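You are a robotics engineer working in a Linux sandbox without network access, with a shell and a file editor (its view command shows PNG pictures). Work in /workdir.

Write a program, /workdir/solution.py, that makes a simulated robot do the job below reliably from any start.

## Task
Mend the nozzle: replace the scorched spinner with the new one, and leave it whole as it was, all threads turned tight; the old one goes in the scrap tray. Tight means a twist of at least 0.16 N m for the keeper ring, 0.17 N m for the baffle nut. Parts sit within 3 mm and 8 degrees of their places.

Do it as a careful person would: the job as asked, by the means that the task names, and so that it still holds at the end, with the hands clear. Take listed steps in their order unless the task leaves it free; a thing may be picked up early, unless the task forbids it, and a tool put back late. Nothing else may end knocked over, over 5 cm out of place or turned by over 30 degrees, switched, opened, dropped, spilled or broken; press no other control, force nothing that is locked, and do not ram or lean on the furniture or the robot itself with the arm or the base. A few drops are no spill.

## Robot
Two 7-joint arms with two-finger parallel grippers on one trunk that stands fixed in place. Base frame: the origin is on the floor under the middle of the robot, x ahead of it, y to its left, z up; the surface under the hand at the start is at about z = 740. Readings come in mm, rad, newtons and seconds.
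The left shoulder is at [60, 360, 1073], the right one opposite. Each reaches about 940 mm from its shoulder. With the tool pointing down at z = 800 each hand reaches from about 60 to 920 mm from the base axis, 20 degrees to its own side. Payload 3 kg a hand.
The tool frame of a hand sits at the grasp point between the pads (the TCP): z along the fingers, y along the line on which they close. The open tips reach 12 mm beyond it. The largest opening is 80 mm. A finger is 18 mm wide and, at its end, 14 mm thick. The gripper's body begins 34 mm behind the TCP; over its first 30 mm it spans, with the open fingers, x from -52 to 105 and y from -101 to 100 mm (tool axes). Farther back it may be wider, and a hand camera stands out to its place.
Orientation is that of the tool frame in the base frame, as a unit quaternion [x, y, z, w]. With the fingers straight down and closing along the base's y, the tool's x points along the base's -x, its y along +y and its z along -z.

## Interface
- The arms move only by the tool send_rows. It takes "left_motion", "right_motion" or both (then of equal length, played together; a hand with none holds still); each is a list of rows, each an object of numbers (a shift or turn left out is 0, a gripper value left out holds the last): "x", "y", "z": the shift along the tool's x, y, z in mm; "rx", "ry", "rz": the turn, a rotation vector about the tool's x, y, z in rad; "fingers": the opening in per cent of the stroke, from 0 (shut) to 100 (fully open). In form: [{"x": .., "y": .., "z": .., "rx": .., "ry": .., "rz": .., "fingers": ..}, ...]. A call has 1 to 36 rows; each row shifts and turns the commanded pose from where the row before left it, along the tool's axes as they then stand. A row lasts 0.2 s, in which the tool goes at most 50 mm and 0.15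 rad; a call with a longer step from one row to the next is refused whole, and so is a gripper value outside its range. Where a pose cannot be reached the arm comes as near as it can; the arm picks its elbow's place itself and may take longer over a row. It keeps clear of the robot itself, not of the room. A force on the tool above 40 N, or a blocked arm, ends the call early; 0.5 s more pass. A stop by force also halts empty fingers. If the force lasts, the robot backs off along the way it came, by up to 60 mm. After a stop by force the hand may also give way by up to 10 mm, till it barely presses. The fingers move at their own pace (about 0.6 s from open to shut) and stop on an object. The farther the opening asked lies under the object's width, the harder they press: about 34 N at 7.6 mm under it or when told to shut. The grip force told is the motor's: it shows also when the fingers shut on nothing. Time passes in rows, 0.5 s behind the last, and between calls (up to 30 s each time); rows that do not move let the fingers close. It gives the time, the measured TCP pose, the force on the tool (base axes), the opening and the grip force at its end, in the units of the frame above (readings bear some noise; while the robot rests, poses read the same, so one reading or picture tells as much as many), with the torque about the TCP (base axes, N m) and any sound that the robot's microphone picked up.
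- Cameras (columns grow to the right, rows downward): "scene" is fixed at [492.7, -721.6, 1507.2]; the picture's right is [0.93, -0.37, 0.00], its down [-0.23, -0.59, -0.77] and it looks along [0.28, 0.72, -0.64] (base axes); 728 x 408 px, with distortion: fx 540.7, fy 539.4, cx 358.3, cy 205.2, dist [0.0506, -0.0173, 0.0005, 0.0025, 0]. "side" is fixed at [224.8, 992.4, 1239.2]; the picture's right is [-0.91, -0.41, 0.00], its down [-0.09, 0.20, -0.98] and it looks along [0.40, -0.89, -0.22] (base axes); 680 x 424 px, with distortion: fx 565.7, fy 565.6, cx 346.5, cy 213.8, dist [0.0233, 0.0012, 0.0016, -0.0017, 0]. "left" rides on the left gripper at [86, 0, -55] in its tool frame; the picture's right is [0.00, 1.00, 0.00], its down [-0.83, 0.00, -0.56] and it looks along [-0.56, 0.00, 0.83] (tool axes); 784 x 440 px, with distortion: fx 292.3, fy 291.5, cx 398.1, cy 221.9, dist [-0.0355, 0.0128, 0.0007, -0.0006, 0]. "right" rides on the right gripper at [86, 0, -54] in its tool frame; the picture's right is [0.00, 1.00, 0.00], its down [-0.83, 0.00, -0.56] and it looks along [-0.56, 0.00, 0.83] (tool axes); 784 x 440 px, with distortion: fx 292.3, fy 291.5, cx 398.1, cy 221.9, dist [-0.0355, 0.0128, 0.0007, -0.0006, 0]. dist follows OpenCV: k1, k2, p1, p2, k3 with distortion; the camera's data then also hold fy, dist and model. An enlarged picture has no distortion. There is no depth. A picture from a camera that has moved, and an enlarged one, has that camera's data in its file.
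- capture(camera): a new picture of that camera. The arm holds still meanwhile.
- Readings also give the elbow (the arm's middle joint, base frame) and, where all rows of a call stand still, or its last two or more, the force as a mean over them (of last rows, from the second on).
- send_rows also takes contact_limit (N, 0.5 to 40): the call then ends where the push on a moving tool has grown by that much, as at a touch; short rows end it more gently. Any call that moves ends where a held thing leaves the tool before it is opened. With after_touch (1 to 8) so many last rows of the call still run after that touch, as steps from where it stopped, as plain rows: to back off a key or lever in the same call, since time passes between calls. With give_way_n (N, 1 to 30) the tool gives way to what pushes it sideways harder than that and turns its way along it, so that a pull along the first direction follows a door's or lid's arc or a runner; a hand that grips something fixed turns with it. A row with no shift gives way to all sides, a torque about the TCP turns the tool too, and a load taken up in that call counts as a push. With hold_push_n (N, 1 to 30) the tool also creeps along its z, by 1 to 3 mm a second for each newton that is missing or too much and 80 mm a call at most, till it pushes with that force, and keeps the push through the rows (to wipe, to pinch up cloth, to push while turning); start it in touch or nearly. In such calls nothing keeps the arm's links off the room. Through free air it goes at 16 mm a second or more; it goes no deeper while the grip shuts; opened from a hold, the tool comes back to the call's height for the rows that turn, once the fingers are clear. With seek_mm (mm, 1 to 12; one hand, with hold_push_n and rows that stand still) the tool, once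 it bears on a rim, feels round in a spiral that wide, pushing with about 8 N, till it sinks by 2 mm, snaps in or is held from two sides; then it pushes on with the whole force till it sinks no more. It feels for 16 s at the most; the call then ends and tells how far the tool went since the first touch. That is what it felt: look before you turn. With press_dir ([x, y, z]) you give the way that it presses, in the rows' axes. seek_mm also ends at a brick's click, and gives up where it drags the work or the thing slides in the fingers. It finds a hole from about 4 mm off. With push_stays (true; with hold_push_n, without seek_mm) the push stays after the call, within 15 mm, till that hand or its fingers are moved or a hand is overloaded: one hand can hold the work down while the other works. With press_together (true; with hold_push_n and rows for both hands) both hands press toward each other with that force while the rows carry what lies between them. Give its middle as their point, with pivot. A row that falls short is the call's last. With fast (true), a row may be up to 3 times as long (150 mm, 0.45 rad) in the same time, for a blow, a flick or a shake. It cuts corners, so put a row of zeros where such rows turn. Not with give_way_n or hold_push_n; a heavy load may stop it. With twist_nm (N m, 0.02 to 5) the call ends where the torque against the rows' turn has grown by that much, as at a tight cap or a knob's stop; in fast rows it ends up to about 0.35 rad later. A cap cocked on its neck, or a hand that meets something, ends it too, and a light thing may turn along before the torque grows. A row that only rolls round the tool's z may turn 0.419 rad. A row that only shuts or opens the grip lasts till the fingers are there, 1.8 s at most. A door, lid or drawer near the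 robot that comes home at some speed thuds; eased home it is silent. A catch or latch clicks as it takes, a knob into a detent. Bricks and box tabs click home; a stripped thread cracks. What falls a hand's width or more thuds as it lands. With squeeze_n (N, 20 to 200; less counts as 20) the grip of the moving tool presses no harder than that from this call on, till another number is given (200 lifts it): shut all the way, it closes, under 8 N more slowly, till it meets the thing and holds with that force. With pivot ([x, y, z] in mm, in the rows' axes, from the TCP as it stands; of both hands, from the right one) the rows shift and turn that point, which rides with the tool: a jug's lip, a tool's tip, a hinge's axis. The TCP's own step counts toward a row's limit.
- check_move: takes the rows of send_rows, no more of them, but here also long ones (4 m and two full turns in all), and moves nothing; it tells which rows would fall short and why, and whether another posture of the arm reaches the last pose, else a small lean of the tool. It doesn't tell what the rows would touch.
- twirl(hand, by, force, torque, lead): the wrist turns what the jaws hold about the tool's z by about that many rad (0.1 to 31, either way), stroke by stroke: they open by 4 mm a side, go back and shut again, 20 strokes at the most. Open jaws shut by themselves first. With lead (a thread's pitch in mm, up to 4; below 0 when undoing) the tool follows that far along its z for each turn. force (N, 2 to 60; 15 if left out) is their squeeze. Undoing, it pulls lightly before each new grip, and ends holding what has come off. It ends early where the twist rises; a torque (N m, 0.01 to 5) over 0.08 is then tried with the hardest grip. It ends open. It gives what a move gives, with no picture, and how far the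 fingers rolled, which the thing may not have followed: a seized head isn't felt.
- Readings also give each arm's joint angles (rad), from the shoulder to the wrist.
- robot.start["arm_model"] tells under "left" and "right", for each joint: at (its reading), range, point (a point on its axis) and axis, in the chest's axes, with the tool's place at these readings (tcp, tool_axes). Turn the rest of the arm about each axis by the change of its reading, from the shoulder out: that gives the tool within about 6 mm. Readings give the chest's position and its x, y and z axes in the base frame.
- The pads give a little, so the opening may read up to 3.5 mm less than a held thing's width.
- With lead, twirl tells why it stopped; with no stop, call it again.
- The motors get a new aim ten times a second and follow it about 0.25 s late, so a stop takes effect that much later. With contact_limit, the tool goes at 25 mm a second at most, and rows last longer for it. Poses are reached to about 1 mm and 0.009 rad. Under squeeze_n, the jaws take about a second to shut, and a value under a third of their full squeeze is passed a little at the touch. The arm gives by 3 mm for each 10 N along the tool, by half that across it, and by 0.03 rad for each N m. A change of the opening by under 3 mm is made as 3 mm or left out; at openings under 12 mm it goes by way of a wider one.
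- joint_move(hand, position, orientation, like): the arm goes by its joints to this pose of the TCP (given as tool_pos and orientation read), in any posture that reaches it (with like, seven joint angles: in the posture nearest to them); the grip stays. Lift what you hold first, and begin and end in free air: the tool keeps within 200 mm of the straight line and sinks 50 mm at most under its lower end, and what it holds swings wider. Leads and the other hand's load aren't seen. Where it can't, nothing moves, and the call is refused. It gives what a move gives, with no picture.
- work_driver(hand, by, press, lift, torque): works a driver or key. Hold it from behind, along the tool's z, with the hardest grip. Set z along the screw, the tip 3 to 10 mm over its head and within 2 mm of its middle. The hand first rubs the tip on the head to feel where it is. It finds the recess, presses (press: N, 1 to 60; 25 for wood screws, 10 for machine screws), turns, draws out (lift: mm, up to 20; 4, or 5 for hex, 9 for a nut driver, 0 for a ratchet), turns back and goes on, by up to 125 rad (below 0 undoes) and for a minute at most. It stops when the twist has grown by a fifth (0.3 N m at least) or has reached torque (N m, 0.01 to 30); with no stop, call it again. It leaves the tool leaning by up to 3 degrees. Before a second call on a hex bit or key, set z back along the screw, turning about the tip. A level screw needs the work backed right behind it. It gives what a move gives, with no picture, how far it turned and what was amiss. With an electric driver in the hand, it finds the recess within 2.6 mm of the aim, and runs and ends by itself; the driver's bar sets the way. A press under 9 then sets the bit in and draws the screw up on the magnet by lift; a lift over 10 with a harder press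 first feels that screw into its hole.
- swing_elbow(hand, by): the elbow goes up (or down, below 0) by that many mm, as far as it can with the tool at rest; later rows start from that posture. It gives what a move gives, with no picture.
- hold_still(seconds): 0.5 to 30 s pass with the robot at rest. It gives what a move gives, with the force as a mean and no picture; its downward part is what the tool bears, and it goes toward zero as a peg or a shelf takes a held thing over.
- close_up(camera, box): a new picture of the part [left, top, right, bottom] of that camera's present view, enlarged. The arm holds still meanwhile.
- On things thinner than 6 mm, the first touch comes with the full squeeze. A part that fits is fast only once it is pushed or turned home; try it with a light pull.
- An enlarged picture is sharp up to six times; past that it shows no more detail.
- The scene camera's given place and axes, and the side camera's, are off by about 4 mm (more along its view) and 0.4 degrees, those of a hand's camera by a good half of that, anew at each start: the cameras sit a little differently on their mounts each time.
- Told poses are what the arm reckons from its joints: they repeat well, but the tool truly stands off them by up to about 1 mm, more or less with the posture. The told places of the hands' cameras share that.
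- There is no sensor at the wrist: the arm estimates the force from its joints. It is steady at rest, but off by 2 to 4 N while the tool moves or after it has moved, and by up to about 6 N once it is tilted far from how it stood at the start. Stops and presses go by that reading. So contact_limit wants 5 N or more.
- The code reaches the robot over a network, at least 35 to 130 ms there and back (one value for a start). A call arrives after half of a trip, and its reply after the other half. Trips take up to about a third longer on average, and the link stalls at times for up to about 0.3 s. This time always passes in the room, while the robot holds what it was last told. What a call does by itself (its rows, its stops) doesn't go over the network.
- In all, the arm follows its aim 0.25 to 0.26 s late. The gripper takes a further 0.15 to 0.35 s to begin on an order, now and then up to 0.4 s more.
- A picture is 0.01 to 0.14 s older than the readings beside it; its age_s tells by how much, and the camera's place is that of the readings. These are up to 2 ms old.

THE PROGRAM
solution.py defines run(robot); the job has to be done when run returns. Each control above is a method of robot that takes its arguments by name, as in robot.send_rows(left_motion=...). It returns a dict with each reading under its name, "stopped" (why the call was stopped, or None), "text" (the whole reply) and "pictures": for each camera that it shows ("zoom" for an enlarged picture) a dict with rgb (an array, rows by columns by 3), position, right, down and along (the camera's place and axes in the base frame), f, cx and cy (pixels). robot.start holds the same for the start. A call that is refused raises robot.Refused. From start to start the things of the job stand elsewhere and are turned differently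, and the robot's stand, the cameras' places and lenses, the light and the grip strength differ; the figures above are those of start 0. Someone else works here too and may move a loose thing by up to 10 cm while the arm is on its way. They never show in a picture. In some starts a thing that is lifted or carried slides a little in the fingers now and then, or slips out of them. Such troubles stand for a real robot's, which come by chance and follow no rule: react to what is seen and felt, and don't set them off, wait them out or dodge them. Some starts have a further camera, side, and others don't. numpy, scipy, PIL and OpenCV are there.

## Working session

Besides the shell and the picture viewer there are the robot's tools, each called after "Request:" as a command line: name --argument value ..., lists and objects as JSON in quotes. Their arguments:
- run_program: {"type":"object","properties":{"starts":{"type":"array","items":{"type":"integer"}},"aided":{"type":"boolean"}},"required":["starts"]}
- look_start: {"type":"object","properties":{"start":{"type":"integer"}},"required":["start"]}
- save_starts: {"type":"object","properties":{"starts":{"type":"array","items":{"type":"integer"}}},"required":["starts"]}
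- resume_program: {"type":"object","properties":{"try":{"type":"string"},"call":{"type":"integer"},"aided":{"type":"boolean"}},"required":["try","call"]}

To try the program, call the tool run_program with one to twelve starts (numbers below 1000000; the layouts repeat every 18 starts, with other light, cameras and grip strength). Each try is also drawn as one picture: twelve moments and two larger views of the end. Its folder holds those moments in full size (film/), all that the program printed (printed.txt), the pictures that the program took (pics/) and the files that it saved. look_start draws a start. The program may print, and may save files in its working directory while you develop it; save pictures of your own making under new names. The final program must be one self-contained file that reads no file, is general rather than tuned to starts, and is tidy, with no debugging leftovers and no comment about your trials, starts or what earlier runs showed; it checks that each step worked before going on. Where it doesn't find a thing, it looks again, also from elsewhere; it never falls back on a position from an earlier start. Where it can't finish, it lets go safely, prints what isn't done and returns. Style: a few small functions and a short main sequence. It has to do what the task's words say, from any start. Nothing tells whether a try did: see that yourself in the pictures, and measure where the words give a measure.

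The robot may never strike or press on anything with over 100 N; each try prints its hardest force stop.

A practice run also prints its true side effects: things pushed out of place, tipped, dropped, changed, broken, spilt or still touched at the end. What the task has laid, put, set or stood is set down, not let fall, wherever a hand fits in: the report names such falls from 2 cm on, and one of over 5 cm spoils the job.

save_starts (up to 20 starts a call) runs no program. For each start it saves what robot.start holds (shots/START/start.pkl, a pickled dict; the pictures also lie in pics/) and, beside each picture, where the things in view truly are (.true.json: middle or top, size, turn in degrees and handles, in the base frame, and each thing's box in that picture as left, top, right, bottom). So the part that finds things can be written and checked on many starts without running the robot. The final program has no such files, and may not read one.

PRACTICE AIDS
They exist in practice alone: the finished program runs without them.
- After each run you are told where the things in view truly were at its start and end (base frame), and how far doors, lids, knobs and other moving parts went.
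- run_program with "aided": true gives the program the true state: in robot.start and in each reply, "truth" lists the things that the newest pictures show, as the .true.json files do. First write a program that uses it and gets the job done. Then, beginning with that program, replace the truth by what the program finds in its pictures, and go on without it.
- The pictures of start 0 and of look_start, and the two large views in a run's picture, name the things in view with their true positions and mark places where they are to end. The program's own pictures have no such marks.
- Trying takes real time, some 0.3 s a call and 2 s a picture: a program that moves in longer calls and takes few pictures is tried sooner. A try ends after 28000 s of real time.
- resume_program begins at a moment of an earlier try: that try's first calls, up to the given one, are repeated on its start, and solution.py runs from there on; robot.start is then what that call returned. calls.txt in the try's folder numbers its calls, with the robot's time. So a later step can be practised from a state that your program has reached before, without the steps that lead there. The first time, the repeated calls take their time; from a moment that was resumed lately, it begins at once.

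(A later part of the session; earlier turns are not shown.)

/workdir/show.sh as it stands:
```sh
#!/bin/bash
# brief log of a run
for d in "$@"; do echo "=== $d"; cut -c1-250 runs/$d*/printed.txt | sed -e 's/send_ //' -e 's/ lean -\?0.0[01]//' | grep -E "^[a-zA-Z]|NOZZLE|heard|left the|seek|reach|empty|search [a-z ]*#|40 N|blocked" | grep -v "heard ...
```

```bash
cd /workdir && cut -c1-260 runs/018_start5/printed.txt | head -75; ls runs/018_start5 runs/018_start5/film; ./show.sh 018_start4 018_start3 018_start2 018_start9 018_start7 | cut -c1-3500
```

```text
find_nozzle baffle nut #0
 search rubber bumper #0
    #1 3s send_ left_=10 [400.6, 470.3, 1089.0] yaw -0.00 lean -0.00 F [0.7, 0.7, 0.3] gap 79.9 
    #2 3s send_ left_=1 [400.6, 470.2, 1090.4] yaw 0.00 lean -0.00 F [-0.1, 1.8, 0.2] gap 79.9 
    #3 5s send_ right=5 [560.1, -129.2, 1080.1] yaw 0.00 lean 0.15 F [-0.4, -1.0, -0.3] gap 79.9 
    #4 6s send_ right=1 [560.3, -130.3, 1079.9] yaw 0.00 lean 0.15 F [-0.4, -1.1, -0.3] gap 79.9 
  FIT1 search rubber bumper [ 707.4 -141.4  856.6] score 0.85 d_guess [-0.6  0.6  0.6] err [-2.6 -1.4  0.6] tilt 0 yaw -20.0
  FIT2 search rubber bumper [ 708.  -141.4  856. ] score 0.84 d_guess [0.6 0.  0. ] err [-2.  -1.4  0. ] tilt 0 yaw -20.0
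    #7 8s send_ right=5 [708.0, -142.7, 984.8] yaw -0.00 lean 0.00 F [-0.4, -0.2, -0.5] gap 79.9 
    #8 9s send_ right=1 [707.9, -141.5, 984.8] yaw -0.00 lean -0.00 F [-0.6, -0.6, -0.8] gap 79.9 
    #11 12s send_ right=8 conta=10 [708.0, -141.3, 947.8] yaw -0.00 lean -0.00 F [0.2, -0.3, -0.7] gap 79.9 
  FIT3 find_nozzle rubber bumper [ 709.   -140.65  855.85] score 0.78 d_guess [ 1.    0.75 -0.15] err [-1.   -0.65 -0.15] tilt 0 yaw -20.0
    #14 14s send_ right=1 [708.2, -141.7, 947.9] yaw -0.00 lean -0.01 F [-0.4, -0.3, 0.1] gap 0.0 
    #15 17s send_ right=13 conta=6 [708.5, -140.9, 937.0] yaw -0.00 lean -0.01 F [-0.6, 0.2, -0.5] gap 0.0 >> stopped in row 11 (right hand): touch
    #16 20s send_ right=12 [709.6, -140.3, 985.5] yaw 1.58 lean -0.01 F [-1.6, -0.5, -1.5] gap 0.0 
    #17 21s send_ right=1 [709.6, -140.3, 985.2] yaw 1.58 lean -0.01 F [-1.5, -0.5, -1.1] gap 45.2 
    #19 24s send_ right=12 conta=10 [709.5, -141.4, 927.5] yaw 1.58 lean -0.01 F [-0.3, 0.6, -0.3] gap 45.2 
    #20 26s send_ right=1 squee=200 [709.9, -140.9, 927.2] yaw 1.57 lean -0.01 F [-0.9, 0.8, -1.2] gap 23.5 
    #21 28s send_ right=1 [709.9, -140.9, 927.3] yaw 1.57 lean -0.01 F [-1.0, 0.0, -1.2] gap 44.5 
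    #22 28s send_ right=1 [709.1, -141.8, 952.6] yaw 1.58 lean -0.01 F [-1.0, 0.0, 0.0] gap 44.5 
    #23 32s send_ right=12 [710.2, -140.8, 985.0] yaw -0.01 lean -0.01 F [-0.8, -0.5, -0.9] gap 44.5 
    #24 32s send_ right=1 [710.3, -141.0, 984.8] yaw -0.00 lean -0.01 F [-0.7, -0.2, -1.1] gap 44.5 
    #26 35s send_ right=12 conta=10 [709.2, -140.6, 928.4] yaw -0.00 lean -0.01 F [0.2, 0.7, -1.0] gap 44.5 
    #27 37s send_ right=1 squee=200 [709.4, -139.9, 927.9] yaw -0.00 lean -0.01 F [-0.3, 2.0, -0.3] gap 23.8 
    #28 38s send_ right=1 [709.7, -140.7, 928.0] yaw -0.00 lean -0.01 F [-0.3, -0.2, -0.8] gap 44.5 
    #29 39s send_ right=1 [709.7, -140.8, 952.8] yaw -0.00 lean -0.01 F [-0.3, -1.4, 0.1] gap 44.5 
 NOZZLE [ 709.9 -139.9  740. ] handle 248.0 shift [-0.9   0.75 -0.15] tray (array([574.,   8., 744.]), np.float64(2.356194490192345))
take_off rubber bumper #29
    #30 40s send_ right=1 [710.2, -139.9, 965.6] yaw -0.00 lean 0.00 F [-0.9, 0.4, -1.7] gap 44.5 
  FIT4 inspect rubber bumper [ 710.15 -140.05  856.15] score 0.79 d_guess [ 0.25 -0.15 -7.85] err [ 0.15 -0.05  0.15] tilt 0 yaw -20.0
 grasp rubber bumper #32
    #33 42s send_ right=1 [710.0, -139.9, 965.0] yaw 0.00 lean -0.00 F [-0.9, -0.2, -1.5] gap 73.8 
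    #34 44s send_ right=5 conta=10 [710.1, -140.0, 922.6] yaw 0.00 lean 0.00 F [-0.7, 0.1, -0.3] gap 73.8 
    #35 46s send_ right=7 conta=8 [710.4, -140.4, 897.4] yaw 0.00 lean 0.00 F [-0.4, -0.2, -0.2] gap 73.8 
    #36 48s send_ right=1 squee=200 [709.7, -140.0, 897.2] yaw -0.00 lean -0.00 F [-0.9, -0.4, -0.8] gap 58.5 
 lift rubber bumper #36
    #37 52s send_ right=18 conta=30 [709.7, -139.9, 985.3] yaw -0.00 lean -0.00 F [-1.7, -0.7, -1.3] gap 58.5 >> heard: pop
 park rubber bumper #37
 plan rubber bumper #37
  plan (array([ 596.  , -292.  ,  781.05]), np.float64(0.1499999999999988), 0.0)
    #39 54s send_ right=5 [596.2, -291.7, 984.8] yaw 0.15 lean -0.01 F [-0.2, 0.1, -0.8] gap 58.5 
    #40 59s send_ right=36 conta=10 [596.8, -291.8, 876.3] yaw 0.15 lean -0.01 F [-0.7, -0.4, -0.5] gap 34.0 >> heard: thud / stopped in row 22 (right hand): the held thing left the tool; the commanded pose is now the measured one
rubber bumper: it slipped out of the fingers
 empty_hands #40
    #41 60s send_ right=1 [597.1, -291.8, 876.5] yaw 0.15 lean -0.01 F [-0.6, -0.3, -0.6] gap 40.1 
    #42 62s send_ right=9 [596.2, -292.2, 957.4] yaw 0.15 lean -0.01 F [0.7, -0.9, -0.8] gap 40.1 
take_off rubber bumper #42
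 search rubber bumper #42
    #43 64s send_ right=6 [560.1, -129.8, 1080.9] yaw -0.00 lean 0.15 F [-0.1, -0.7, -1.3] gap 40.1 
    #44 65s send_ right=1 [560.2, -130.3, 1079.8] yaw 0.00 lean 0.15 F [0.3, -0.6, -1.1] gap 40.1 
  FIT5 search rubber bumper [ 827.25 -148.    740.75] score 0.28 d_guess [-2.75  0.    0.75] err [253.25 189.    -2.25] tilt 90 yaw -27.0
  FIT6 search rubber bumper [711.7  -50.6  743.15] score 0.29 d_guess [-0.3  -0.6   3.15] err [137.7  286.4    0.15] tilt 90 yaw -27.0
  FIT7 search rubber bumper [ 951.6  -264.95  738.95] score 0.22 d_guess [ 5.6  -0.95 -1.05] err [377.6   72.05  -4.05] tilt 90 yaw -27.0
  FIT8 search rubber bumper [ 573.25 -342.05  738.2 ] score 0.18 d_guess [ 3.25 -2.05 -1.8 ] err [-0.75 -5.05 -4.8 ] tilt 90 yaw -27.0
    #50 68s send_ right=6 [520.9, 90.4, 1079.9] yaw -0.00 lean 0.15 F [0.3, -0.3, -1.1] gap 40.1 
    #51 69s send_ right=1 [520.3, 90.5, 1079.5] yaw -0.00 lean 0.15 F [-0.6, 0.4, -1.3] gap 40.1 
  FIT9 search rubber bumper [ 898. -302.  740.] score 0.32 d_guess [2. 6. 0.] err [324.  35.  -3.] tilt 90 yaw -27.0
  FIT10 search rubber bumper [703.95 -22.9  740.35] score 0.28 d_guess [-4.05  1.1   0.35] err [129.95 314.1   -2.65] tilt 90 yaw -27.0
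  FIT11 search rubber bumper [ 572.15 -342.85  738.3 ] score 0.21 d_guess [ 4.15 -2.85 -1.7 ] err [-1.85 -5.85 -4.7 ] tilt 90 yaw -27.0
  FIT12 search rubber bumper [905.7  224.9  741.95] score 0.16 d_guess [-0.3   2.9   1.95] err [331.7  561.9   -1.05] tilt 90 yaw -27.0
    #57 74s send_ right=12 [600.1, -379.3, 1080.1] yaw 0.00 lean 0.15 F [-0.6, -1.2, -1.3] gap 40.1 
    #58 76s send_ right=1 [600.1, -381.1, 1080.0] yaw 0.00 lean 0.15 F [-0.3, -0.9, -1.3] gap 40.1 
  FIT13 search rubber bumper [811.2 -16.  736. ] score 0.26 d_guess [ 3.2  0.  -4. ] err [237.2 321.   -7. ] tilt 90 yaw -27.0
  FIT14 search rubber bumper [767.8 -70.2 741.6] score 0.24 d_guess [-0.2  1.8  1.6] err [193.8 266.8  -1.4] tilt 90 yaw -27.0
  FIT15 search rubber bumper [ 570.1 -326.9  738.3] score 0.18 d_guess [ 2.1  1.1 -1.7] err [-3.9 10.1 -4.7] tilt 90 yaw -27.0
  FIT16 search rubber bumper [544.45 -27.3  742.15] score 0.22 d_guess [-1.55  2.7   2.15] err [-29.55 309.7   -0.85] tilt 90 yaw -27.0
    #64 79s send_ right=7 [699.8, -151.7, 1079.7] yaw -0.00 lean 0.15 F [-2.4, -0.7, -0.7] gap 40.1 
    #65 80s send_ right=1 [700.6, -149.5, 1079.4] yaw -0.00 lean 0.15 F [-1.4, -0.4, -0.7] gap 40.1 
  FIT17 search rubber bumper [ 756.85 -137.15  741.55] score 0.34 d_guess [-1.15 -1.15  1.55] err [182.85 199.85  -1.45] tilt 90 yaw -27.0
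  FIT18 search rubber bumper [ 891.   -296.85  736.15] score 0.28 d_guess [ 3.   -0.85 -3.85] err [317.    40.15  -6.85] tilt 90 yaw -27.0
  FIT19 search rubber bumper [728.3  -52.75 744.  ] score 0.33 d_guess [-1.7  -0.75  4.  ] err [154.3  284.25   1.  ] tilt 90 yaw -27.0
  FIT20 search rubber bumper [ 909.9  -243.6   743.15] score 0.19 d_guess [-2.1   2.4   3.15] err [335.9   93.4    0.15] tilt 90 yaw -27.0
    #71 83s send_ right=8 [399.5, -130.0, 1080.2] yaw -0.00 lean 0.14 F [0.2, -0.4, -0.6] gap 40.1 
    #72 84s send_ right=1 [400.5, -130.5, 1080.0] yaw -0.00 lean 0.15 F [-0.6, -0.7, -0.3] gap 40.1 
  FIT21 search rubber bumper [793.55  -2.3  738.95] score 0.17 d_guess [ 5.55 -4.3  -1.05] err [219.55 334.7   -4.05] tilt 90 yaw -27.0
runs/018_start5:
calls.txt
film
film.png
fit001.pkl
fit002.pkl
fit003.pkl
fit004.pkl
fit005.pkl
fit006.pkl
fit007.pkl
fit008.pkl
fit009.pkl
fit010.pkl
fit011.pkl
fit012.pkl
fit013.pkl
fit014.pkl
fit015.pkl
fit016.pkl
fit017.pkl
fit018.pkl
fit019.pkl
fit020.pkl
fit021.pkl
fit022.pkl
fit023.pkl
fit024.pkl
fit025.pkl
fit026.pkl
fit027.pkl
fit028.pkl
fit029.pkl
fit030.pkl
fit031.pkl
fit032.pkl
fit033.pkl
fit034.pkl
fit035.pkl
fit036.pkl
fit037.pkl
fit038.pkl
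fit039.pkl
fit040.pkl
fit041.pkl
fit042.pkl
fit043.pkl
fit044.pkl
fit045.pkl
fit046.pkl
fit047.pkl
fit048.pkl
fit049.pkl
fit050.pkl
fit051.pkl
fit052.pkl
fit053.pkl
fit054.pkl
fit055.pkl
fit056.pkl
fit057.pkl
fit058.pkl
fit059.pkl
fit060.pkl
fit061.pkl
fit062.pkl
fit063.pkl
fit064.pkl
fit065.pkl
fit066.pkl
fit067.pkl
fit068.pkl
fit069.pkl
fit070.pkl
fit071.pkl
fit072.pkl
fit073.pkl
fit074.pkl
fit075.pkl
fit076.pkl
fit077.pkl
fit078.pkl
fit079.pkl
fit080.pkl
fit081.pkl
fit082.pkl
fit083.pkl
fit084.pkl
fit085.pkl
fit086.pkl
fit087.pkl
fit088.pkl
fit089.pkl
fit090.pkl
fit091.pkl
fit092.pkl
fit093.pkl
fit094.pkl
fit095.pkl
fit096.pkl
fit097.pkl
fit098.pkl
fit099.pkl
fit100.pkl
fit101.pkl
fit102.pkl
fit103.pkl
fit104.pkl
fit105.pkl
fit106.pkl
fit107.pkl
fit108.pkl
fit109.pkl
fit110.pkl
fit111.pkl
fit112.pkl
fit113.pkl
fit114.pkl
fit115.pkl
fit116.pkl
fit117.pkl
fit118.pkl
fit119.pkl
fit120.pkl
fit121.pkl
fit122.pkl
fit123.pkl
fit124.pkl
fit125.pkl
fit126.pkl
fit127.pkl
fit128.pkl
fit129.pkl
fit130.pkl
fit131.pkl
fit132.pkl
fit133.pkl
fit134.pkl
fit135.pkl
fit136.pkl
fit137.pkl
fit138.pkl
fit139.pkl
fit140.pkl
fit141.pkl
fit142.pkl
fit143.pkl
fit144.pkl
fit145.pkl
fit146.pkl
fit147.pkl
fit148.pkl
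fit149.pkl
fit150.pkl
fit151.pkl
fit152.pkl
fit153.pkl
fit154.pkl
fit155.pkl
fit156.pkl
fit157.pkl
fit158.pkl
fit159.pkl
fit160.pkl
fit161.pkl
fit162.pkl
fit163.pkl
fit164.pkl
fit165.pkl
fit166.pkl
fit167.pkl
fit168.pkl
fit169.pkl
fit170.pkl
fit171.pkl
fit172.pkl
fit173.pkl
fit174.pkl
fit175.pkl
fit176.pkl
fit177.pkl
fit178.pkl
fit179.pkl
fit180.pkl
fit181.pkl
fit182.pkl
fit183.pkl
fit184.pkl
fit185.pkl
fit186.pkl
fit187.pkl
fit188.pkl
fit189.pkl
fit190.pkl
fit191.pkl
fit192.pkl
fit193.pkl
fit194.pkl
fit195.pkl
fit196.pkl
fit197.pkl
fit198.pkl
fit199.pkl
fit200.pkl
fit201.pkl
fit202.pkl
fit203.pkl
fit204.pkl
fit205.pkl
fit206.pkl
fit207.pkl
fit208.pkl
fit209.pkl
fit210.pkl
fit211.pkl
fit212.pkl
fit213.pkl
fit214.pkl
fit215.pkl
fit216.pkl
fit217.pkl
fit218.pkl
fit219.pkl
fit220.pkl
fit221.pkl
fit222.pkl
fit223.pkl
fit224.pkl
fit225.pkl
fit226.pkl
fit227.pkl
fit228.pkl
fit229.pkl
fit230.pkl
fit231.pkl
fit232.pkl
fit233.pkl
fit234.pkl
fit235.pkl
fit236.pkl
fit237.pkl
fit238.pkl
fit239.pkl
fit240.pkl
fit241.pkl
fit242.pkl
fit243.pkl
fit244.pkl
fit245.pkl
fit246.pkl
fit247.pkl
fit248.pkl
fit249.pkl
fit250.pkl
fit251.pkl
fit252.pkl
fit253.pkl
fit254.pkl
fit255.pkl
fit256.pkl
fit257.pkl
fit258.pkl
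fit259.pkl
fit260.pkl
fit261.pkl
fit262.pkl
fit263.pkl
fit264.pkl
fit265.pkl
fit266.pkl
fit267.pkl
fit268.pkl
fit269.pkl
fit270.pkl
fit271.pkl
fit272.pkl
fit273.pkl
fit274.pkl
fit275.pkl
fit276.pkl
fit277.pkl
fit278.pkl
fit279.pkl
fit280.pkl
fit281.pkl
fit282.pkl
fit283.pkl
fit284.pkl
fit285.pkl
fit286.pkl
fit287.pkl
fit288.pkl
fit289.pkl
fit290.pkl
fit291.pkl
fit292.pkl
fit293.pkl
fit294.pkl
fit295.pkl
fit296.pkl
fit297.pkl
fit298.pkl
fit299.pkl
fit300.pkl
fit301.pkl
fit302.pkl
fit303.pkl
fit304.pkl
fit305.pkl
fit306.pkl
fit307.pkl
fit308.pkl
fit309.pkl
fit310.pkl
fit311.pkl
fit312.pkl
fit313.pkl
fit314.pkl
fit315.pkl
fit316.pkl
fit317.pkl
fit318.pkl
fit319.pkl
fit320.pkl
fit321.pkl
fit322.pkl
fit323.pkl
fit324.pkl
fit325.pkl
fit326.pkl
fit327.pkl
fit328.pkl
fit329.pkl
fit330.pkl
fit331.pkl
fit332.pkl
fit333.pkl
fit334.pkl
fit335.pkl
fit336.pkl
fit337.pkl
fit338.pkl
fit339.pkl
fit340.pkl
fit341.pkl
fit342.pkl
fit343.pkl
fit344.pkl
fit345.pkl
fit346.pkl
fit347.pkl
fit348.pkl
fit349.pkl
fit350.pkl
fit351.pkl
fit352.pkl
fit353.pkl
fit354.pkl
fit355.pkl
fit356.pkl
fit357.pkl
fit358.pkl
fit359.pkl
fit360.pkl
fit361.pkl
fit362.pkl
fit363.pkl
fit364.pkl
fit365.pkl
fit366.pkl
fit367.pkl
fit368.pkl
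fit369.pkl
fit370.pkl
fit371.pkl
fit372.pkl
fit373.pkl
fit374.pkl
fit375.pkl
fit376.pkl
fit377.pkl
fit378.pkl
fit379.pkl
fit380.pkl
fit381.pkl
fit382.pkl
fit383.pkl
fit384.pkl
fit385.pkl
fit386.pkl
fit387.pkl
fit388.pkl
fit389.pkl
fit390.pkl
fit391.pkl
fit392.pkl
fit393.pkl
fit394.pkl
fit395.pkl
fit396.pkl
fit397.pkl
fit398.pkl
fit399.pkl
fit400.pkl
fit401.pkl
fit402.pkl
fit403.pkl
fit404.pkl
fit405.pkl
fit406.pkl
fit407.pkl
fit408.pkl
fit409.pkl
fit410.pkl
fit411.pkl
fit412.pkl
fit413.pkl
fit414.pkl
fit415.pkl
fit416.pkl
fit417.pkl
fit418.pkl
fit419.pkl
fit420.pkl
fit421.pkl
fit422.pkl
fit423.pkl
fit424.pkl
fit425.pkl
fit426.pkl
fit427.pkl
fit428.pkl
fit429.pkl
fit430.pkl
fit431.pkl
fit432.pkl
fit433.pkl
fit434.pkl
fit435.pkl
fit436.pkl
fit437.pkl
fit438.pkl
fit439.pkl
fit440.pkl
fit441.pkl
fit442.pkl
fit443.pkl
fit444.pkl
fit445.pkl
fit446.pkl
fit447.pkl
fit448.pkl
fit449.pkl
fit450.pkl
fit451.pkl
fit452.pkl
fit453.pkl
fit454.pkl
fit455.pkl
fit456.pkl
fit457.pkl
fit458.pkl
fit459.pkl
fit460.pkl
fit461.pkl
fit462.pkl
fit463.pkl
fit464.pkl
fit465.pkl
fit466.pkl
fit467.pkl
fit468.pkl
fit469.pkl
fit470.pkl
fit471.pkl
fit472.pkl
fit473.pkl
fit474.pkl
fit475.pkl
fit476.pkl
fit477.pkl
fit478.pkl
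fit479.pkl
fit480.pkl
fit481.pkl
fit482.pkl
fit483.pkl
fit484.pkl
fit485.pkl
fit486.pkl
fit487.pkl
fit488.pkl
fit489.pkl
fit490.pkl
fit491.pkl
fit492.pkl
fit493.pkl
fit494.pkl
fit495.pkl
fit496.pkl
fit497.pkl
fit498.pkl
fit499.pkl
fit500.pkl
fit501.pkl
fit502.pkl
fit503.pkl
fit504.pkl
fit505.pkl
fit506.pkl
fit507.pkl
fit508.pkl
fit509.pkl
fit510.pkl
fit511.pkl
fit512.pkl
fit513.pkl
fit514.pkl
fit515.pkl
fit516.pkl
fit517.pkl
fit518.pkl
fit519.pkl
fit520.pkl
fit521.pkl
fit522.pkl
fit523.pkl
fit524.pkl
fit525.pkl
fit526.pkl
fit527.pkl
fit528.pkl
fit529.pkl
fit530.pkl
fit531.pkl
fit532.pkl
fit533.pkl
fit534.pkl
fit535.pkl
fit536.pkl
fit537.pkl
fit538.pkl
fit539.pkl
fit540.pkl
fit541.pkl
fit542.pkl
fit543.pkl
fit544.pkl
fit545.pkl
fit546.pkl
fit547.pkl
fit548.pkl
fit549.pkl
fit550.pkl
fit551.pkl
fit552.pkl
fit553.pkl
fit554.pkl
fit555.pkl
fit556.pkl
fit557.pkl
fit558.pkl
fit559.pkl
fit560.pkl
fit561.pkl
fit562.pkl
fit563.pkl
fit564.pkl
fit565.pkl
fit566.pkl
fit567.pkl
fit568.pkl
fit569.pkl
fit570.pkl
pics
printed.txt
solution.py

runs/018_start5/film:
00_0s.png
01_37s.png
02_64s.png
03_100s.png
04_142s.png
05_205s.png
06_253s.png
07_348s.png
08_476s.png
09_620s.png
10_689s.png
11_776s.png
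=== 018_start4
find_nozzle nut #0; search bumper #0; NOZZLE [ 660.2 -139.7 740.5] handle 248.0 shift [-1.4 -0.85 -0.65] tray (array([722.8 , 116.63, 744. ]), np.float64(1.3310532391437835));-bumper #29;-bumper #44;-nut #50;-nut #70;-disc #74;-disc #91;-keeper #95; #109 604s twirl force=30 by=-31 lead=-1.5 [660.4, -138.8, 923.7] yaw 1.17 lean 0.02 F [0.2, -3.1, -1.4] gap 5.6 >> stops so far: 1, the hardest at 40 N / stopped: the force on the tool passed its limit at 40 N (the readings are from after the sto; #110 616s twirl force=30 by=-31 lead=-1.5 [659.3, -138.6, 923.5] yaw 2.20 lean 0.03 F [-0.4, -1.6, -1.1] gap 5.6 >> stops so far: 2, the hardest at 40 N / stopped: the force on the tool passed its limit at 40 N (the readings are from after the st; #111 628s twirl force=30 by=-31 lead=-1.5 [658.9, -138.7, 923.6] yaw 2.43 lean 0.03 F [-0.3, -1.0, -1.5] gap 5.6 >> stops so far: 3, the hardest at 40 N / stopped: the force on the tool passed its limit at 40 N (the readings are from after the st; #112 652s twirl force=30 by=-31 lead=-1.5 [659.9, -140.0, 924.3] yaw 1.50 lean 0.02 F [0.6, -0.6, -1.2] gap 5.6 >> stops so far: 4, the hardest at 40 N / stopped: the force on the tool passed its limit at 40 N (the readings are from after the sto;keeper: it does not come off its thread; empty_hands #112; #113 653s right=1 [659.9, -140.0, 924.3] yaw 1.50 lean 0.02 F [0.5, -1.2, -1.3] gap 20.0 >> stops so far: 4, the hardest at 40 N; #114 655s right=4 [659.2, -139.1, 957.8] yaw 1.50 lean 0.02 F [-1.0, -2.3, -1.2] gap 20.0 >> stops so far: 4, the hardest at 40 N;-keeper #114; #115 658s right=12 [661.0, -139.8, 959.8] yaw 0.00 F [1.6, -1.9, -1.8] gap 20.0 >> stops so far: 4, the hardest at 40 N; #116 659s right=1 [660.2, -139.1, 960.0] yaw -0.00 F [1.7, -2.1, -2.0] gap 20.0 >> stops so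 far: 4, the hardest at 40 N; #119 660s right=1 [660.3, -139.1, 960.0] yaw -0.00 F [1.7, -2.1, -2.0] gap 52.8 >> stops so far: 4, the hardest at 40 N; #120 662s right=2 conta=10 [660.0, -139.9, 940.9] yaw -0.00 F [0.6, -2.6, -2.8] gap 52.8 >> stops so far: 4, the hardest at 40 N; #121 664s right=7 conta=8 [660.1, -139.7, 915.7] yaw -0.00 F [-0.8, -4.1, -0.5] gap 52.8 >> stops so far: 4, the hardest at 40 N; #122 666s right=1 squee=200 [660.1, -139.8, 915.7] yaw -0.00 F [-0.9, -4.7, -0.5] gap 36.8 >> stops so far: 4, the hardest at 40 N; #123 743s twirl force=30 by=-31 lead=-1.5 [660.3, -140.1, 919.7] yaw 1.96 F [0.9, -2.1, 1.0] gap 56.8 >> stops so far: 4, the hardest at 40 N / fingers rolled: -12.427 / strokes: 7; #124 774s twirl force=30 by=-31 lead=-1.5 [660.1, -139.0, 922.2] yaw -1.77 F [0.0, -2.8, -0.9] gap 56.8 >> stops so far: 4, the hardest at 40 N / fingers rolled: -1.85 / strokes: 4 / stopped: it turns too hard, or the strokes slip, at a; #125 797s twirl force=30 by=-31 lead=-1.5 [659.8, -139.7, 923.0] yaw 2.55 F [0.1, -2.9, -1.8] gap 5.6 >> stops so far: 5, the hardest at 40 N / stopped: the force on the tool passed its limit at 40 N (the readings are from after the sto; #126 819s twirl force=30 by=-31 lead=-1.5 [659.8, -140.6, 922.8] yaw 1.24 F [1.3, -2.6, -1.6] gap 5.6 >> stops so far: 6, the hardest at 40 N / stopped: the force on the tool passed its limit at 40 N (the readings are from after the st; #127 830s twirl force=30 by=-31 lead=-1.5 [660.2, -141.0, 922.8] yaw 1.71 F [-1.0, -2.7, -2.4] gap 5.6 >> stops so far: 7, the hardest at 40 N / stopped: the force on the tool passed its limit at 40 N (the readings are from after the s; #128 841s twirl force=30 by=-31 lead=-1
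=== 018_start3
find_nozzle nut #0; search bumper #0; NOZZLE [ 760. -140.1 740.6] handle 248.0 shift [-3.55 -0.5 3.05] tray (array([805.95, 82.9 , 744. ]), np.float64(2.701750161116432));-bumper #29;-bumper #44;-nut #48; #64 273s right=36 conta=10 [712.1, -324.0, 862.2] yaw 0.45 F [0.1, 0.3, 1.2] gap 7.6 >> heard: thud / stopped in row 20 (right hand): the held thing left the tool; the commanded pose is now the measured one;nut: it slipped out of the fingers; empty_hands #64;-nut #66; search nut #66;-disc #75;-disc #92;-keeper #96;-keeper #115;scrap scorched spinner #119;scrap scorched spinner #136;scrap scorched spinner #160;+new spinner #164; search new spinner #164;+new spinner #189;+keeper #192;+keeper #211;+keeper #223;+disc #228;+disc #246;+nut #249;+nut #267;+nut #287;+bumper #292; #310 1221s right=3 hold_=8 seek_=5 [758.2, -109.9, 937.3] yaw 0.03 F [-1.3, 1.7, 1.6] gap 8.8 >> the right tool went since the first touch: [-0.2, 6.7, -13.7] / stopped in row 3 (right hand): it sank and bears again, or is held fr;+bumper #311;the bumper met no firm stop;+bumper #322;END sim 1243 s, real 454 s, cpu 8;
=== 018_start2
find_nozzle nut #0; search bumper #0; NOZZLE [ 660.1 -139.6 740.1] handle 248.0 shift [-0.65 -1.75 -1.85] tray (array([785.24, 105.47, 744. ]), np.float64(1.9974238144651213));-bumper #29; #40 54s right=36 conta=10 [537.8, 6.3, 955.1] yaw 0.60 F [-0.2, -0.8, -3.0] gap 31.4 >> heard: thud / stopped in row 7 (right hand): the held thing left the tool; the commanded pose is now the measured one;bumper: it slipped out of the fingers; empty_hands #40;-bumper #42; search bumper #42;-nut #51;-nut #71;-disc #75;-disc #92;-keeper #96; #111 424s right=36 conta=10 [660.6, -357.2, 923.5] yaw 0.01 F [1.3, -1.7, 0.7] gap 27.1 >> heard: thud / stopped in row 9 (right hand):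 the held thing left the tool; the commanded pose is now the measured one;keeper: it slipped out of the fingers; empty_hands #111;-keeper #113; search keeper #113;scrap scorched spinner #122;scrap scorched spinner #139;scrap scorched spinner #163;+new spinner #167; search new spinner #167;+new spinner #192;+new spinner #211;+keeper #214;+keeper #233;+keeper #245;+disc #250;+disc #268;+nut #271;nut: the fingers closed to 0.0 mm, not on the part; empty_hands #280;+nut #282; search nut #286; #309 846s right=3 hold_=8 seek_=5 [659.8, -139.7, 934.0] yaw -0.01 F [0.9, -3.1, 0.0] gap 23.9 >> the right tool went since the first touch: [1.2, -0.1, -2.9] / stopped in row 3 (right hand): it sank and bears again, or is held fr;+nut #310;+nut #324;+bumper #329;+bumper #347; #357 1078s right=14 conta=24 [660.1, -139.8, 897.6] yaw 0.00 F [-0.8, -2.6, -1.9] gap 58.5 >> heard: snap / stopped in row 14 (right hand): touch;+bumper #358;END sim 1086 s, real 390 s, cpu 9;
=== 018_start9
find_nozzle nut #0; search bumper #0; NOZZLE [ 659.7 -189.7 740.3] handle 250.00000000000003 shift [-0.05 2.65 -0.15] tray (array([812.96, 45.59, 744. ]), np.float64(2.0524600024729125));-bumper #29;-bumper #44;-nut #48;-nut #68;-disc #72;-disc #89;-keeper #93;-keeper #112;scrap scorched spinner #116;scrap scorched spinner #133;scrap scorched spinner #157;+new spinner #163; search new spinner #163;+new spinner #188;+keeper #191;+keeper #210;+keeper #222;+disc #227;+disc #245;+nut #248; #266 790s right=3 hold_=8 seek_=5 [659.0, -189.6, 933.4] yaw 0.00 F [0.3, 0.6, 2.0] gap 23.5 >> the right tool went since the first touch: [2.6, -0.4, -4.0] / stopped in row 3 (right hand): it sank and bears again, or is held fro;+nut #267;+nut #281;+bumper #286; #304 1041s right=3 hold_=8 seek_=5 [661.2, -171.0, 949.7] yaw 0.00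 lean -0.02 F [5.4, 7.5, 6.0] gap 9.1 >> the right tool went since the first touch: [0.5, -5.4, -0.8];bumper: it does not go over the stem; empty_hands #305;+bumper #315; #333 1105s right=3 hold_=8 seek_=5 [665.8, -168.9, 948.9] yaw -0.01 F [0.5, -0.9, 7.8] gap 9.1 >> the right tool went since the first touch: [3.8, -1.6, -1.3];bumper: it does not go over the stem; empty_hands #334;+bumper #344;+bumper #362;the bumper met no firm stop;+bumper #373;END sim 1175 s, real 440 s, cpu 8;
=== 018_start7
find_nozzle nut #0; search bumper #0; NOZZLE [760.1 -89.7 740.3] handle 248.0 shift [-2.35 0. 0.7 ] tray (array([594., 119., 744.]), np.float64(0.3217505727567366));-bumper #29;-bumper #44;-nut #48;-nut #68;-disc #72;-disc #89;-keeper #93;-keeper #112;scrap scorched spinner #116;scrap scorched spinner #136;+new spinner #140; search new spinner #140;+new spinner #163;+new spinner #182;+keeper #185;+keeper #204;+keeper #216;+disc #221;+disc #239;+nut #242;+nut #260;+nut #274;+bumper #279;+bumper #297;the bumper met no firm stop;+bumper #308;END sim 1048 s, real 369 s, cpu 7;
```

```bash
cd /workdir && cut -c1-420 runs/018_start4/printed.txt | sed -n '/^take_off keeper ring #95/,/^scrap/p' | head -90
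```

```text
take_off keeper ring #95
    #96 314s send_ right=8 [499.6, -241.7, 957.8] yaw 0.30 lean 0.00 F [0.0, -2.4, -3.2] gap 45.6 
    #97 316s send_ right=5 [661.0, -140.1, 960.2] yaw -0.01 lean 0.00 F [-1.4, -4.3, -2.4] gap 45.6 
    #98 317s send_ right=1 [659.6, -139.7, 960.2] yaw 0.01 lean -0.00 F [-0.6, -3.7, -1.9] gap 45.6 
  FIT10 inspect keeper ring [ 660.6  -139.45  890.  ] score 0.79 d_guess [ 0.4   0.25 -7.8 ] err [0.6  0.55 0.5 ] tilt 0 yaw -20.0
 grasp keeper ring #100
    #101 318s send_ right=1 [659.6, -139.6, 960.3] yaw 0.00 lean -0.00 F [-0.7, -3.8, -1.8] gap 52.8 
    #102 320s send_ right=3 conta=10 [660.4, -139.7, 935.7] yaw 0.00 lean -0.00 F [-1.0, -1.9, -0.9] gap 52.8 
    #103 322s send_ right=7 conta=8 [660.1, -139.8, 911.4] yaw -0.00 lean -0.00 F [-1.1, -2.2, -0.5] gap 52.8 
    #104 324s send_ right=1 squee=200 [660.1, -139.7, 911.5] yaw -0.00 lean -0.00 F [-0.8, -2.3, -0.4] gap 37.2 
 lift keeper ring #104
    #105 386s twirl force=30 by=-31 lead=-1.5 [660.1, -139.9, 915.1] yaw -2.09 lean 0.00 F [0.4, -2.7, -2.3] gap 57.2 >> fingers rolled: -13.631 / strokes: 6
    #106 454s twirl force=30 by=-31 lead=-1.5 [660.1, -139.3, 917.3] yaw 1.74 lean 0.01 F [0.5, -1.7, -1.8] gap 56.8 >> fingers rolled: -8.029 / strokes: 6
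    #107 523s twirl force=30 by=-31 lead=-1.5 [660.7, -140.3, 920.2] yaw 2.36 lean 0.02 F [-0.7, -3.0, -0.7] gap 56.8 >> fingers rolled: -7.976 / strokes: 8
    #108 581s twirl force=30 by=-31 lead=-1.5 [660.7, -137.8, 923.5] yaw -2.96 lean 0.01 F [-0.7, -1.4, -2.2] gap 56.8 >> fingers rolled: -3.281 / strokes: 6 / stopped: it turns too hard, or the strokes slip, at about 0.51 N m
    #109 604s twirl force=30 by=-31 lead=-1.5 [660.4, -138.8, 923.7] yaw 1.17 lean 0.02 F [0.2, -3.1, -1.4] gap 5.6 >> stops so far: 1, the hardest at 40 N / stopped: the force on the tool passed its limit at 40 N (the readings are from after the stop); the commanded pose is now the measured one / fingers rolled: -0.96 / strokes: 3
    #110 616s twirl force=30 by=-31 lead=-1.5 [659.3, -138.6, 923.5] yaw 2.20 lean 0.03 F [-0.4, -1.6, -1.1] gap 5.6 >> stops so far: 2, the hardest at 40 N / stopped: the force on the tool passed its limit at 40 N (the readings are from after the stop); the commanded pose is now the measured one / fingers rolled: -0.995 / strokes: 3
    #111 628s twirl force=30 by=-31 lead=-1.5 [658.9, -138.7, 923.6] yaw 2.43 lean 0.03 F [-0.3, -1.0, -1.5] gap 5.6 >> stops so far: 3, the hardest at 40 N / stopped: the force on the tool passed its limit at 40 N (the readings are from after the stop); the commanded pose is now the measured one / fingers rolled: -0.192 / strokes: 2
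    #112 652s twirl force=30 by=-31 lead=-1.5 [659.9, -140.0, 924.3] yaw 1.50 lean 0.02 F [0.6, -0.6, -1.2] gap 5.6 >> stops so far: 4, the hardest at 40 N / stopped: the force on the tool passed its limit at 40 N (the readings are from after the stop); the commanded pose is now the measured one / fingers rolled: -1.815 / strokes: 4
keeper ring: it does not come off its thread
 empty_hands #112
    #113 653s send_ right=1 [659.9, -140.0, 924.3] yaw 1.50 lean 0.02 F [0.5, -1.2, -1.3] gap 20.0 >> stops so far: 4, the hardest at 40 N
    #114 655s send_ right=4 [659.2, -139.1, 957.8] yaw 1.50 lean 0.02 F [-1.0, -2.3, -1.2] gap 20.0 >> stops so far: 4, the hardest at 40 N
take_off keeper ring #114
    #115 658s send_ right=12 [661.0, -139.8, 959.8] yaw 0.00 lean 0.00 F [1.6, -1.9, -1.8] gap 20.0 >> stops so far: 4, the hardest at 40 N
    #116 659s send_ right=1 [660.2, -139.1, 960.0] yaw -0.00 lean 0.00 F [1.7, -2.1, -2.0] gap 20.0 >> stops so far: 4, the hardest at 40 N
  FIT11 inspect keeper ring [ 660.6  -139.7   894.85] score 0.76 d_guess [ 0.4   0.   -2.95] err [0.6  0.3  0.35] tilt 0 yaw -102.0
 grasp keeper ring #118
    #119 660s send_ right=1 [660.3, -139.1, 960.0] yaw -0.00 lean 0.00 F [1.7, -2.1, -2.0] gap 52.8 >> stops so far: 4, the hardest at 40 N
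    #120 662s send_ right=2 conta=10 [660.0, -139.9, 940.9] yaw -0.00 lean -0.00 F [0.6, -2.6, -2.8] gap 52.8 >> stops so far: 4, the hardest at 40 N
    #121 664s send_ right=7 conta=8 [660.1, -139.7, 915.7] yaw -0.00 lean -0.00 F [-0.8, -4.1, -0.5] gap 52.8 >> stops so far: 4, the hardest at 40 N
    #122 666s send_ right=1 squee=200 [660.1, -139.8, 915.7] yaw -0.00 lean -0.00 F [-0.9, -4.7, -0.5] gap 36.8 >> stops so far: 4, the hardest at 40 N
 lift keeper ring #122
    #123 743s twirl force=30 by=-31 lead=-1.5 [660.3, -140.1, 919.7] yaw 1.96 lean -0.00 F [0.9, -2.1, 1.0] gap 56.8 >> stops so far: 4, the hardest at 40 N / fingers rolled: -12.427 / strokes: 7
    #124 774s twirl force=30 by=-31 lead=-1.5 [660.1, -139.0, 922.2] yaw -1.77 lean 0.00 F [0.0, -2.8, -0.9] gap 56.8 >> stops so far: 4, the hardest at 40 N / fingers rolled: -1.85 / strokes: 4 / stopped: it turns too hard, or the strokes slip, at about 0.54 N m
    #125 797s twirl force=30 by=-31 lead=-1.5 [659.8, -139.7, 923.0] yaw 2.55 lean 0.01 F [0.1, -2.9, -1.8] gap 5.6 >> stops so far: 5, the hardest at 40 N / stopped: the force on the tool passed its limit at 40 N (the readings are from after the stop); the commanded pose is now the measured one / fingers rolled: -1.065 / strokes: 3
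    #126 819s twirl force=30 by=-31 lead=-1.5 [659.8, -140.6, 922.8] yaw 1.24 lean -0.00 F [1.3, -2.6, -1.6] gap 5.6 >> stops so far: 6, the hardest at 40 N / stopped: the force on the tool passed its limit at 40 N (the readings are from after the stop); the commanded pose is now the measured one / fingers rolled: -1.658 / strokes: 3
    #127 830s twirl force=30 by=-31 lead=-1.5 [660.2, -141.0, 922.8] yaw 1.71 lean -0.00 F [-1.0, -2.7, -2.4] gap 5.6 >> stops so far: 7, the hardest at 40 N / stopped: the force on the tool passed its limit at 40 N (the readings are from after the stop); the commanded pose is now the measured one / fingers rolled: -0.401 / strokes: 2
    #128 841s twirl force=30 by=-31 lead=-1.5 [661.3, -140.9, 922.7] yaw 2.44 lean 0.00 F [-1.9, -3.5, -1.1] gap 5.6 >> stops so far: 8, the hardest at 40 N / stopped: the force on the tool passed its limit at 40 N (the readings are from after the stop); the commanded pose is now the measured one / fingers rolled: -0.628 / strokes: 2
    #129 845s twirl force=30 by=-31 lead=-1.5 [661.7, -140.7, 922.7] yaw 2.64 lean 0.00 F [-1.1, -2.5, -0.7] gap 16.0 >> stops so far: 9, the hardest at 40 N / stopped: the force on the tool passed its limit at 40 N (the readings are from after the stop); the commanded pose is now the measured one / fingers rolled: -0.192 / strokes: 1
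    #130 867s twirl force=30 by=-31 lead=-1.5 [659.8, -140.4, 922.6] yaw 1.36 lean 0.00 F [-1.8, -1.4, -1.1] gap 5.6 >> stops so far: 10, the hardest at 40 N / stopped: the force on the tool passed its limit at 40 N (the readings are from after the stop); the commanded pose is now the measured one / fingers rolled: -1.658 / strokes: 3
keeper ring: it does not come off its thread
 empty_hands #130
    #131 868s send_ right=1 [659.8, -140.4, 922.7] yaw 1.36 lean 0.00 F [-1.3, -2.1, -1.1] gap 20.0 >> stops so far: 10, the hardest at 40 N
    #132 870s send_ right=4 [659.7, -140.6, 957.2] yaw 1.36 lean 0.00 F [-1.3, -2.6, -1.6] gap 20.0 >> stops so far: 10, the hardest at 40 N
take_off keeper ring #132
    #133 872s send_ right=10 [660.4, -140.1, 959.4] yaw -0.00 lean 0.00 F [0.3, -2.7, -3.2] gap 20.0 >> stops so far: 10, the hardest at 40 N
    #134 873s send_ right=1 [660.2, -139.7, 959.3] yaw 0.00 lean 0.00 F [0.3, -2.3, -3.4] gap 20.0 >> stops so far: 10, the hardest at 40 N
  FIT12 inspect keeper ring [ 660.6  -139.7   894.15] score 0.78 d_guess [ 0.4   0.   -3.65] err [ 0.6   0.3  -0.35] tilt 0 yaw -104.0
 grasp keeper ring #136
    #137 875s send_ right=1 [660.2, -139.7, 959.3] yaw 0.00 lean 0.00 F [0.3, -2.3, -3.4] gap 52.8 >> stops so far: 10, the hardest at 40 N
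    #138 876s send_ right=2 conta=10 [660.1, -139.3, 939.7] yaw -0.00 lean 0.00 F [-0.6, -0.3, -2.4] gap 52.8 >> stops so far: 10, the hardest at 40 N
    #139 878s send_ right=7 conta=8 [660.0, -139.0, 915.4] yaw 0.00 lean -0.00 F [-0.1, -3.0, -1.3] gap 52.8 >> stops so far: 10, the hardest at 40 N
    #140 880s send_ right=1 squee=200 [660.3, -139.9, 915.5] yaw -0.00 lean 0.00 F [-2.3, -5.2, -0.3] gap 36.8 >> stops so far: 10, the hardest at 40 N
 lift keeper ring #140
    #141 958s twirl force=30 by=-31 lead=-1.5 [661.1, -140.6, 919.0] yaw 2.33 lean 0.01 F [-0.6, -2.3, -2.7] gap 56.8 >> stops so far: 10, the hardest at 40 N / fingers rolled: -12.409 / strokes: 7
    #142 1016s twirl force=30 by=-31 lead=-1.5 [650.1, -114.6, 921.5] yaw 1.01 lean -0.00 F [0.4, -2.3, -0.5] gap 0.0 >> stops so far: 10, the hardest at 40 N / fingers rolled: -3.63 / strokes: 5 / stopped: the grip shut on nothing
    #143 1018s twirl force=30 by=-31 lead=-1.5 [650.1, -114.6, 921.5] yaw 1.01 lean -0.00 F [0.4, -2.2, -0.5] gap 0.0 >> stops so far: 10, the hardest at 40 N / fingers rolled: 0.0 / strokes: 0 / stopped: the jaws are shut, and hold nothing
    #144 1020s twirl force=30 by=-31 lead=-1.5 [650.1, -114.6, 921.5] yaw 1.01 lean -0.00 F [0.3, -2.2, -0.5] gap 0.0 >> stops so far: 10, the hardest at 40 N / fingers rolled: 0.0 / strokes: 0 / stopped: the jaws are shut, and hold nothing
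    #145 1022s twirl force=30 by=-31 lead=-1.5 [650.1, -114.6, 921.5] yaw 1.01 lean -0.00 F [0.3, -2.3, -0.5] gap 0.0 >> stops so far: 10, the hardest at 40 N / fingers rolled: 0.0 / strokes: 0 / stopped: the jaws are shut, and hold nothing
    #146 1024s twirl force=30 by=-31 lead=-1.5 [650.1, -114.6, 921.5] yaw 1.01 lean -0.00 F [0.3, -2.2, -0.4] gap 0.0 >> stops so far: 10, the hardest at 40 N / fingers rolled: 0.0 / strokes: 0 / stopped: the jaws are shut, and hold nothing
    #147 1026s twirl force=30 by=-31 lead=-1.5 [650.1, -114.6, 921.5] yaw 1.01 lean -0.00 F [0.2, -2.2, -0.5] gap 0.0 >> stops so far: 10, the hardest at 40 N / fingers rolled: 0.0 / strokes: 0 / stopped: the jaws are shut, and hold nothing
    #148 1028s twirl force=30 by=-31 lead=-1.5 [650.1, -114.6, 921.5] yaw 1.01 lean -0.00 F [0.2, -2.1, -0.4] gap 0.0 >> stops so far: 10, the hardest at 40 N / fingers rolled: 0.0 / strokes: 0 / stopped: the jaws are shut, and hold nothing
keeper ring: it does not come off its thread
 empty_hands #148
    #149 1029s send_ right=1 [650.0, -114.2, 921.3] yaw 1.01 lean -0.00 F [-0.8, -0.4, 1.5] gap 20.0 >> stops so far: 10, the hardest at 40 N
    #150 1031s send_ right=4 [649.0, -114.3, 956.1] yaw 1.01 lean -0.01 F [-1.7, -1.1, -2.5] gap 20.0 >> stops so far: 10, the hardest at 40 N
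take_off keeper ring #150
    #151 1033s send_ right=8 [659.5, -139.7, 959.7] yaw -0.00 lean 0.00 F [-0.5, -1.7, -1.5] gap 20.0 >> stops so far: 10, the hardest at 40 N
    #152 1034s send_ right=1 [660.6, -140.0, 960.2] yaw -0.00 lean -0.00 F [0.0, -1.9, -1.3] gap 20.0 >> stops so far: 10, the hardest at 40 N
  FIT13 inspect keeper ring [ 660.5  -139.55  894.35] score 0.77 d_guess [ 0.3   0.15 -3.45] err [0.5  0.45 0.85] tilt 0 yaw -129.0
 grasp keeper ring #154
    #155 1035s send_ right=1 [660.5, -140.0, 960.1] yaw -0.00 lean -0.00 F [0.0, -1.8, -1.3] gap 52.8 >> stops so far: 10, the hardest at 40 N
    #156 1037s send_ right=2 conta=10 [659.8, -139.5, 940.3] yaw -0.00 lean -0.00 F [1.2, -3.6, -0.5] gap 52.8 >> stops so far: 10, the hardest at 40 N
    #157 1039s send_ right=7 conta=8 [660.1, -139.6, 915.0] yaw 0.01 lean 0.00 F [-0.1, -2.3, -1.6] gap 52.8 >> stops so far: 10, the hardest at 40 N
    #158 1041s send_ right=1 squee=200 [660.2, -139.8, 915.1] yaw 0.01 lean 0.00 F [-0.2, -3.2, -1.9] gap 37.2 >> stops so far: 10, the hardest at 40 N
 lift keeper ring #158
    #159 1050s twirl force=30 by=-31 lead=-1.5 [660.2, -139.5, 920.8] yaw -2.09 lean 0.00 F [-0.1, -3.8, -2.5] gap 37.2 >> stops so far: 10, the hardest at 40 N / fingers rolled: -4.189 / strokes: 2 / stopped: it has come off its thread and is still held
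    #160 1052s send_ right=10 conta=30 [659.7, -139.9, 966.1] yaw -2.09 lean 0.00 F [0.0, -3.6, -3.7] gap 37.2 >> stops so far: 10, the hardest at 40 N
 park keeper ring #160
 plan keeper ring #160
  plan (array([574.  ,  30.  , 761.25]), np.float64(0.5999999999999985), 0.0)
    #162 1058s send_ right=26 [573.5, 30.1, 966.0] yaw 0.61 lean -0.00 F [-1.1, -3.0, -2.1] gap 37.2 >> stops so far: 10, the hardest at 40 N
    #163 1066s send_ right=36 conta=10 [574.1, 29.5, 786.2] yaw 0.60 lean -0.00 F [-0.9, -1.4, -1.7] gap 37.2 >> stops so far: 10, the hardest at 40 N
    #164 1067s send_ right=2 conta=10 [574.0, 29.6, 776.1] yaw 0.60 lean -0.00 F [-2.0, -2.4, -1.5] gap 37.2 >> stops so far: 10, the hardest at 40 N
    #165 1070s send_ right=13 conta=6 [574.1, 30.3, 761.4] yaw 0.60 lean -0.00 F [-0.5, -1.9, -0.6] gap 37.2 >> stops so far: 10, the hardest at 40 N / stopped in row 10 (right hand): touch
    #166 1071s send_ right=1 [574.1, 30.3, 761.4] yaw 0.60 lean -0.00 F [-0.5, -1.7, -0.8] gap 49.2 >> stops so far: 10, the hardest at 40 N
    #167 1072s send_ right=4 [574.0, 29.5, 790.9] yaw 0.60 lean -0.00 F [-0.4, -3.6, -1.4] gap 49.2 >> stops so far: 10, the hardest at 40 N
take_off keeper ring #167
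 plan keeper ring #167
```

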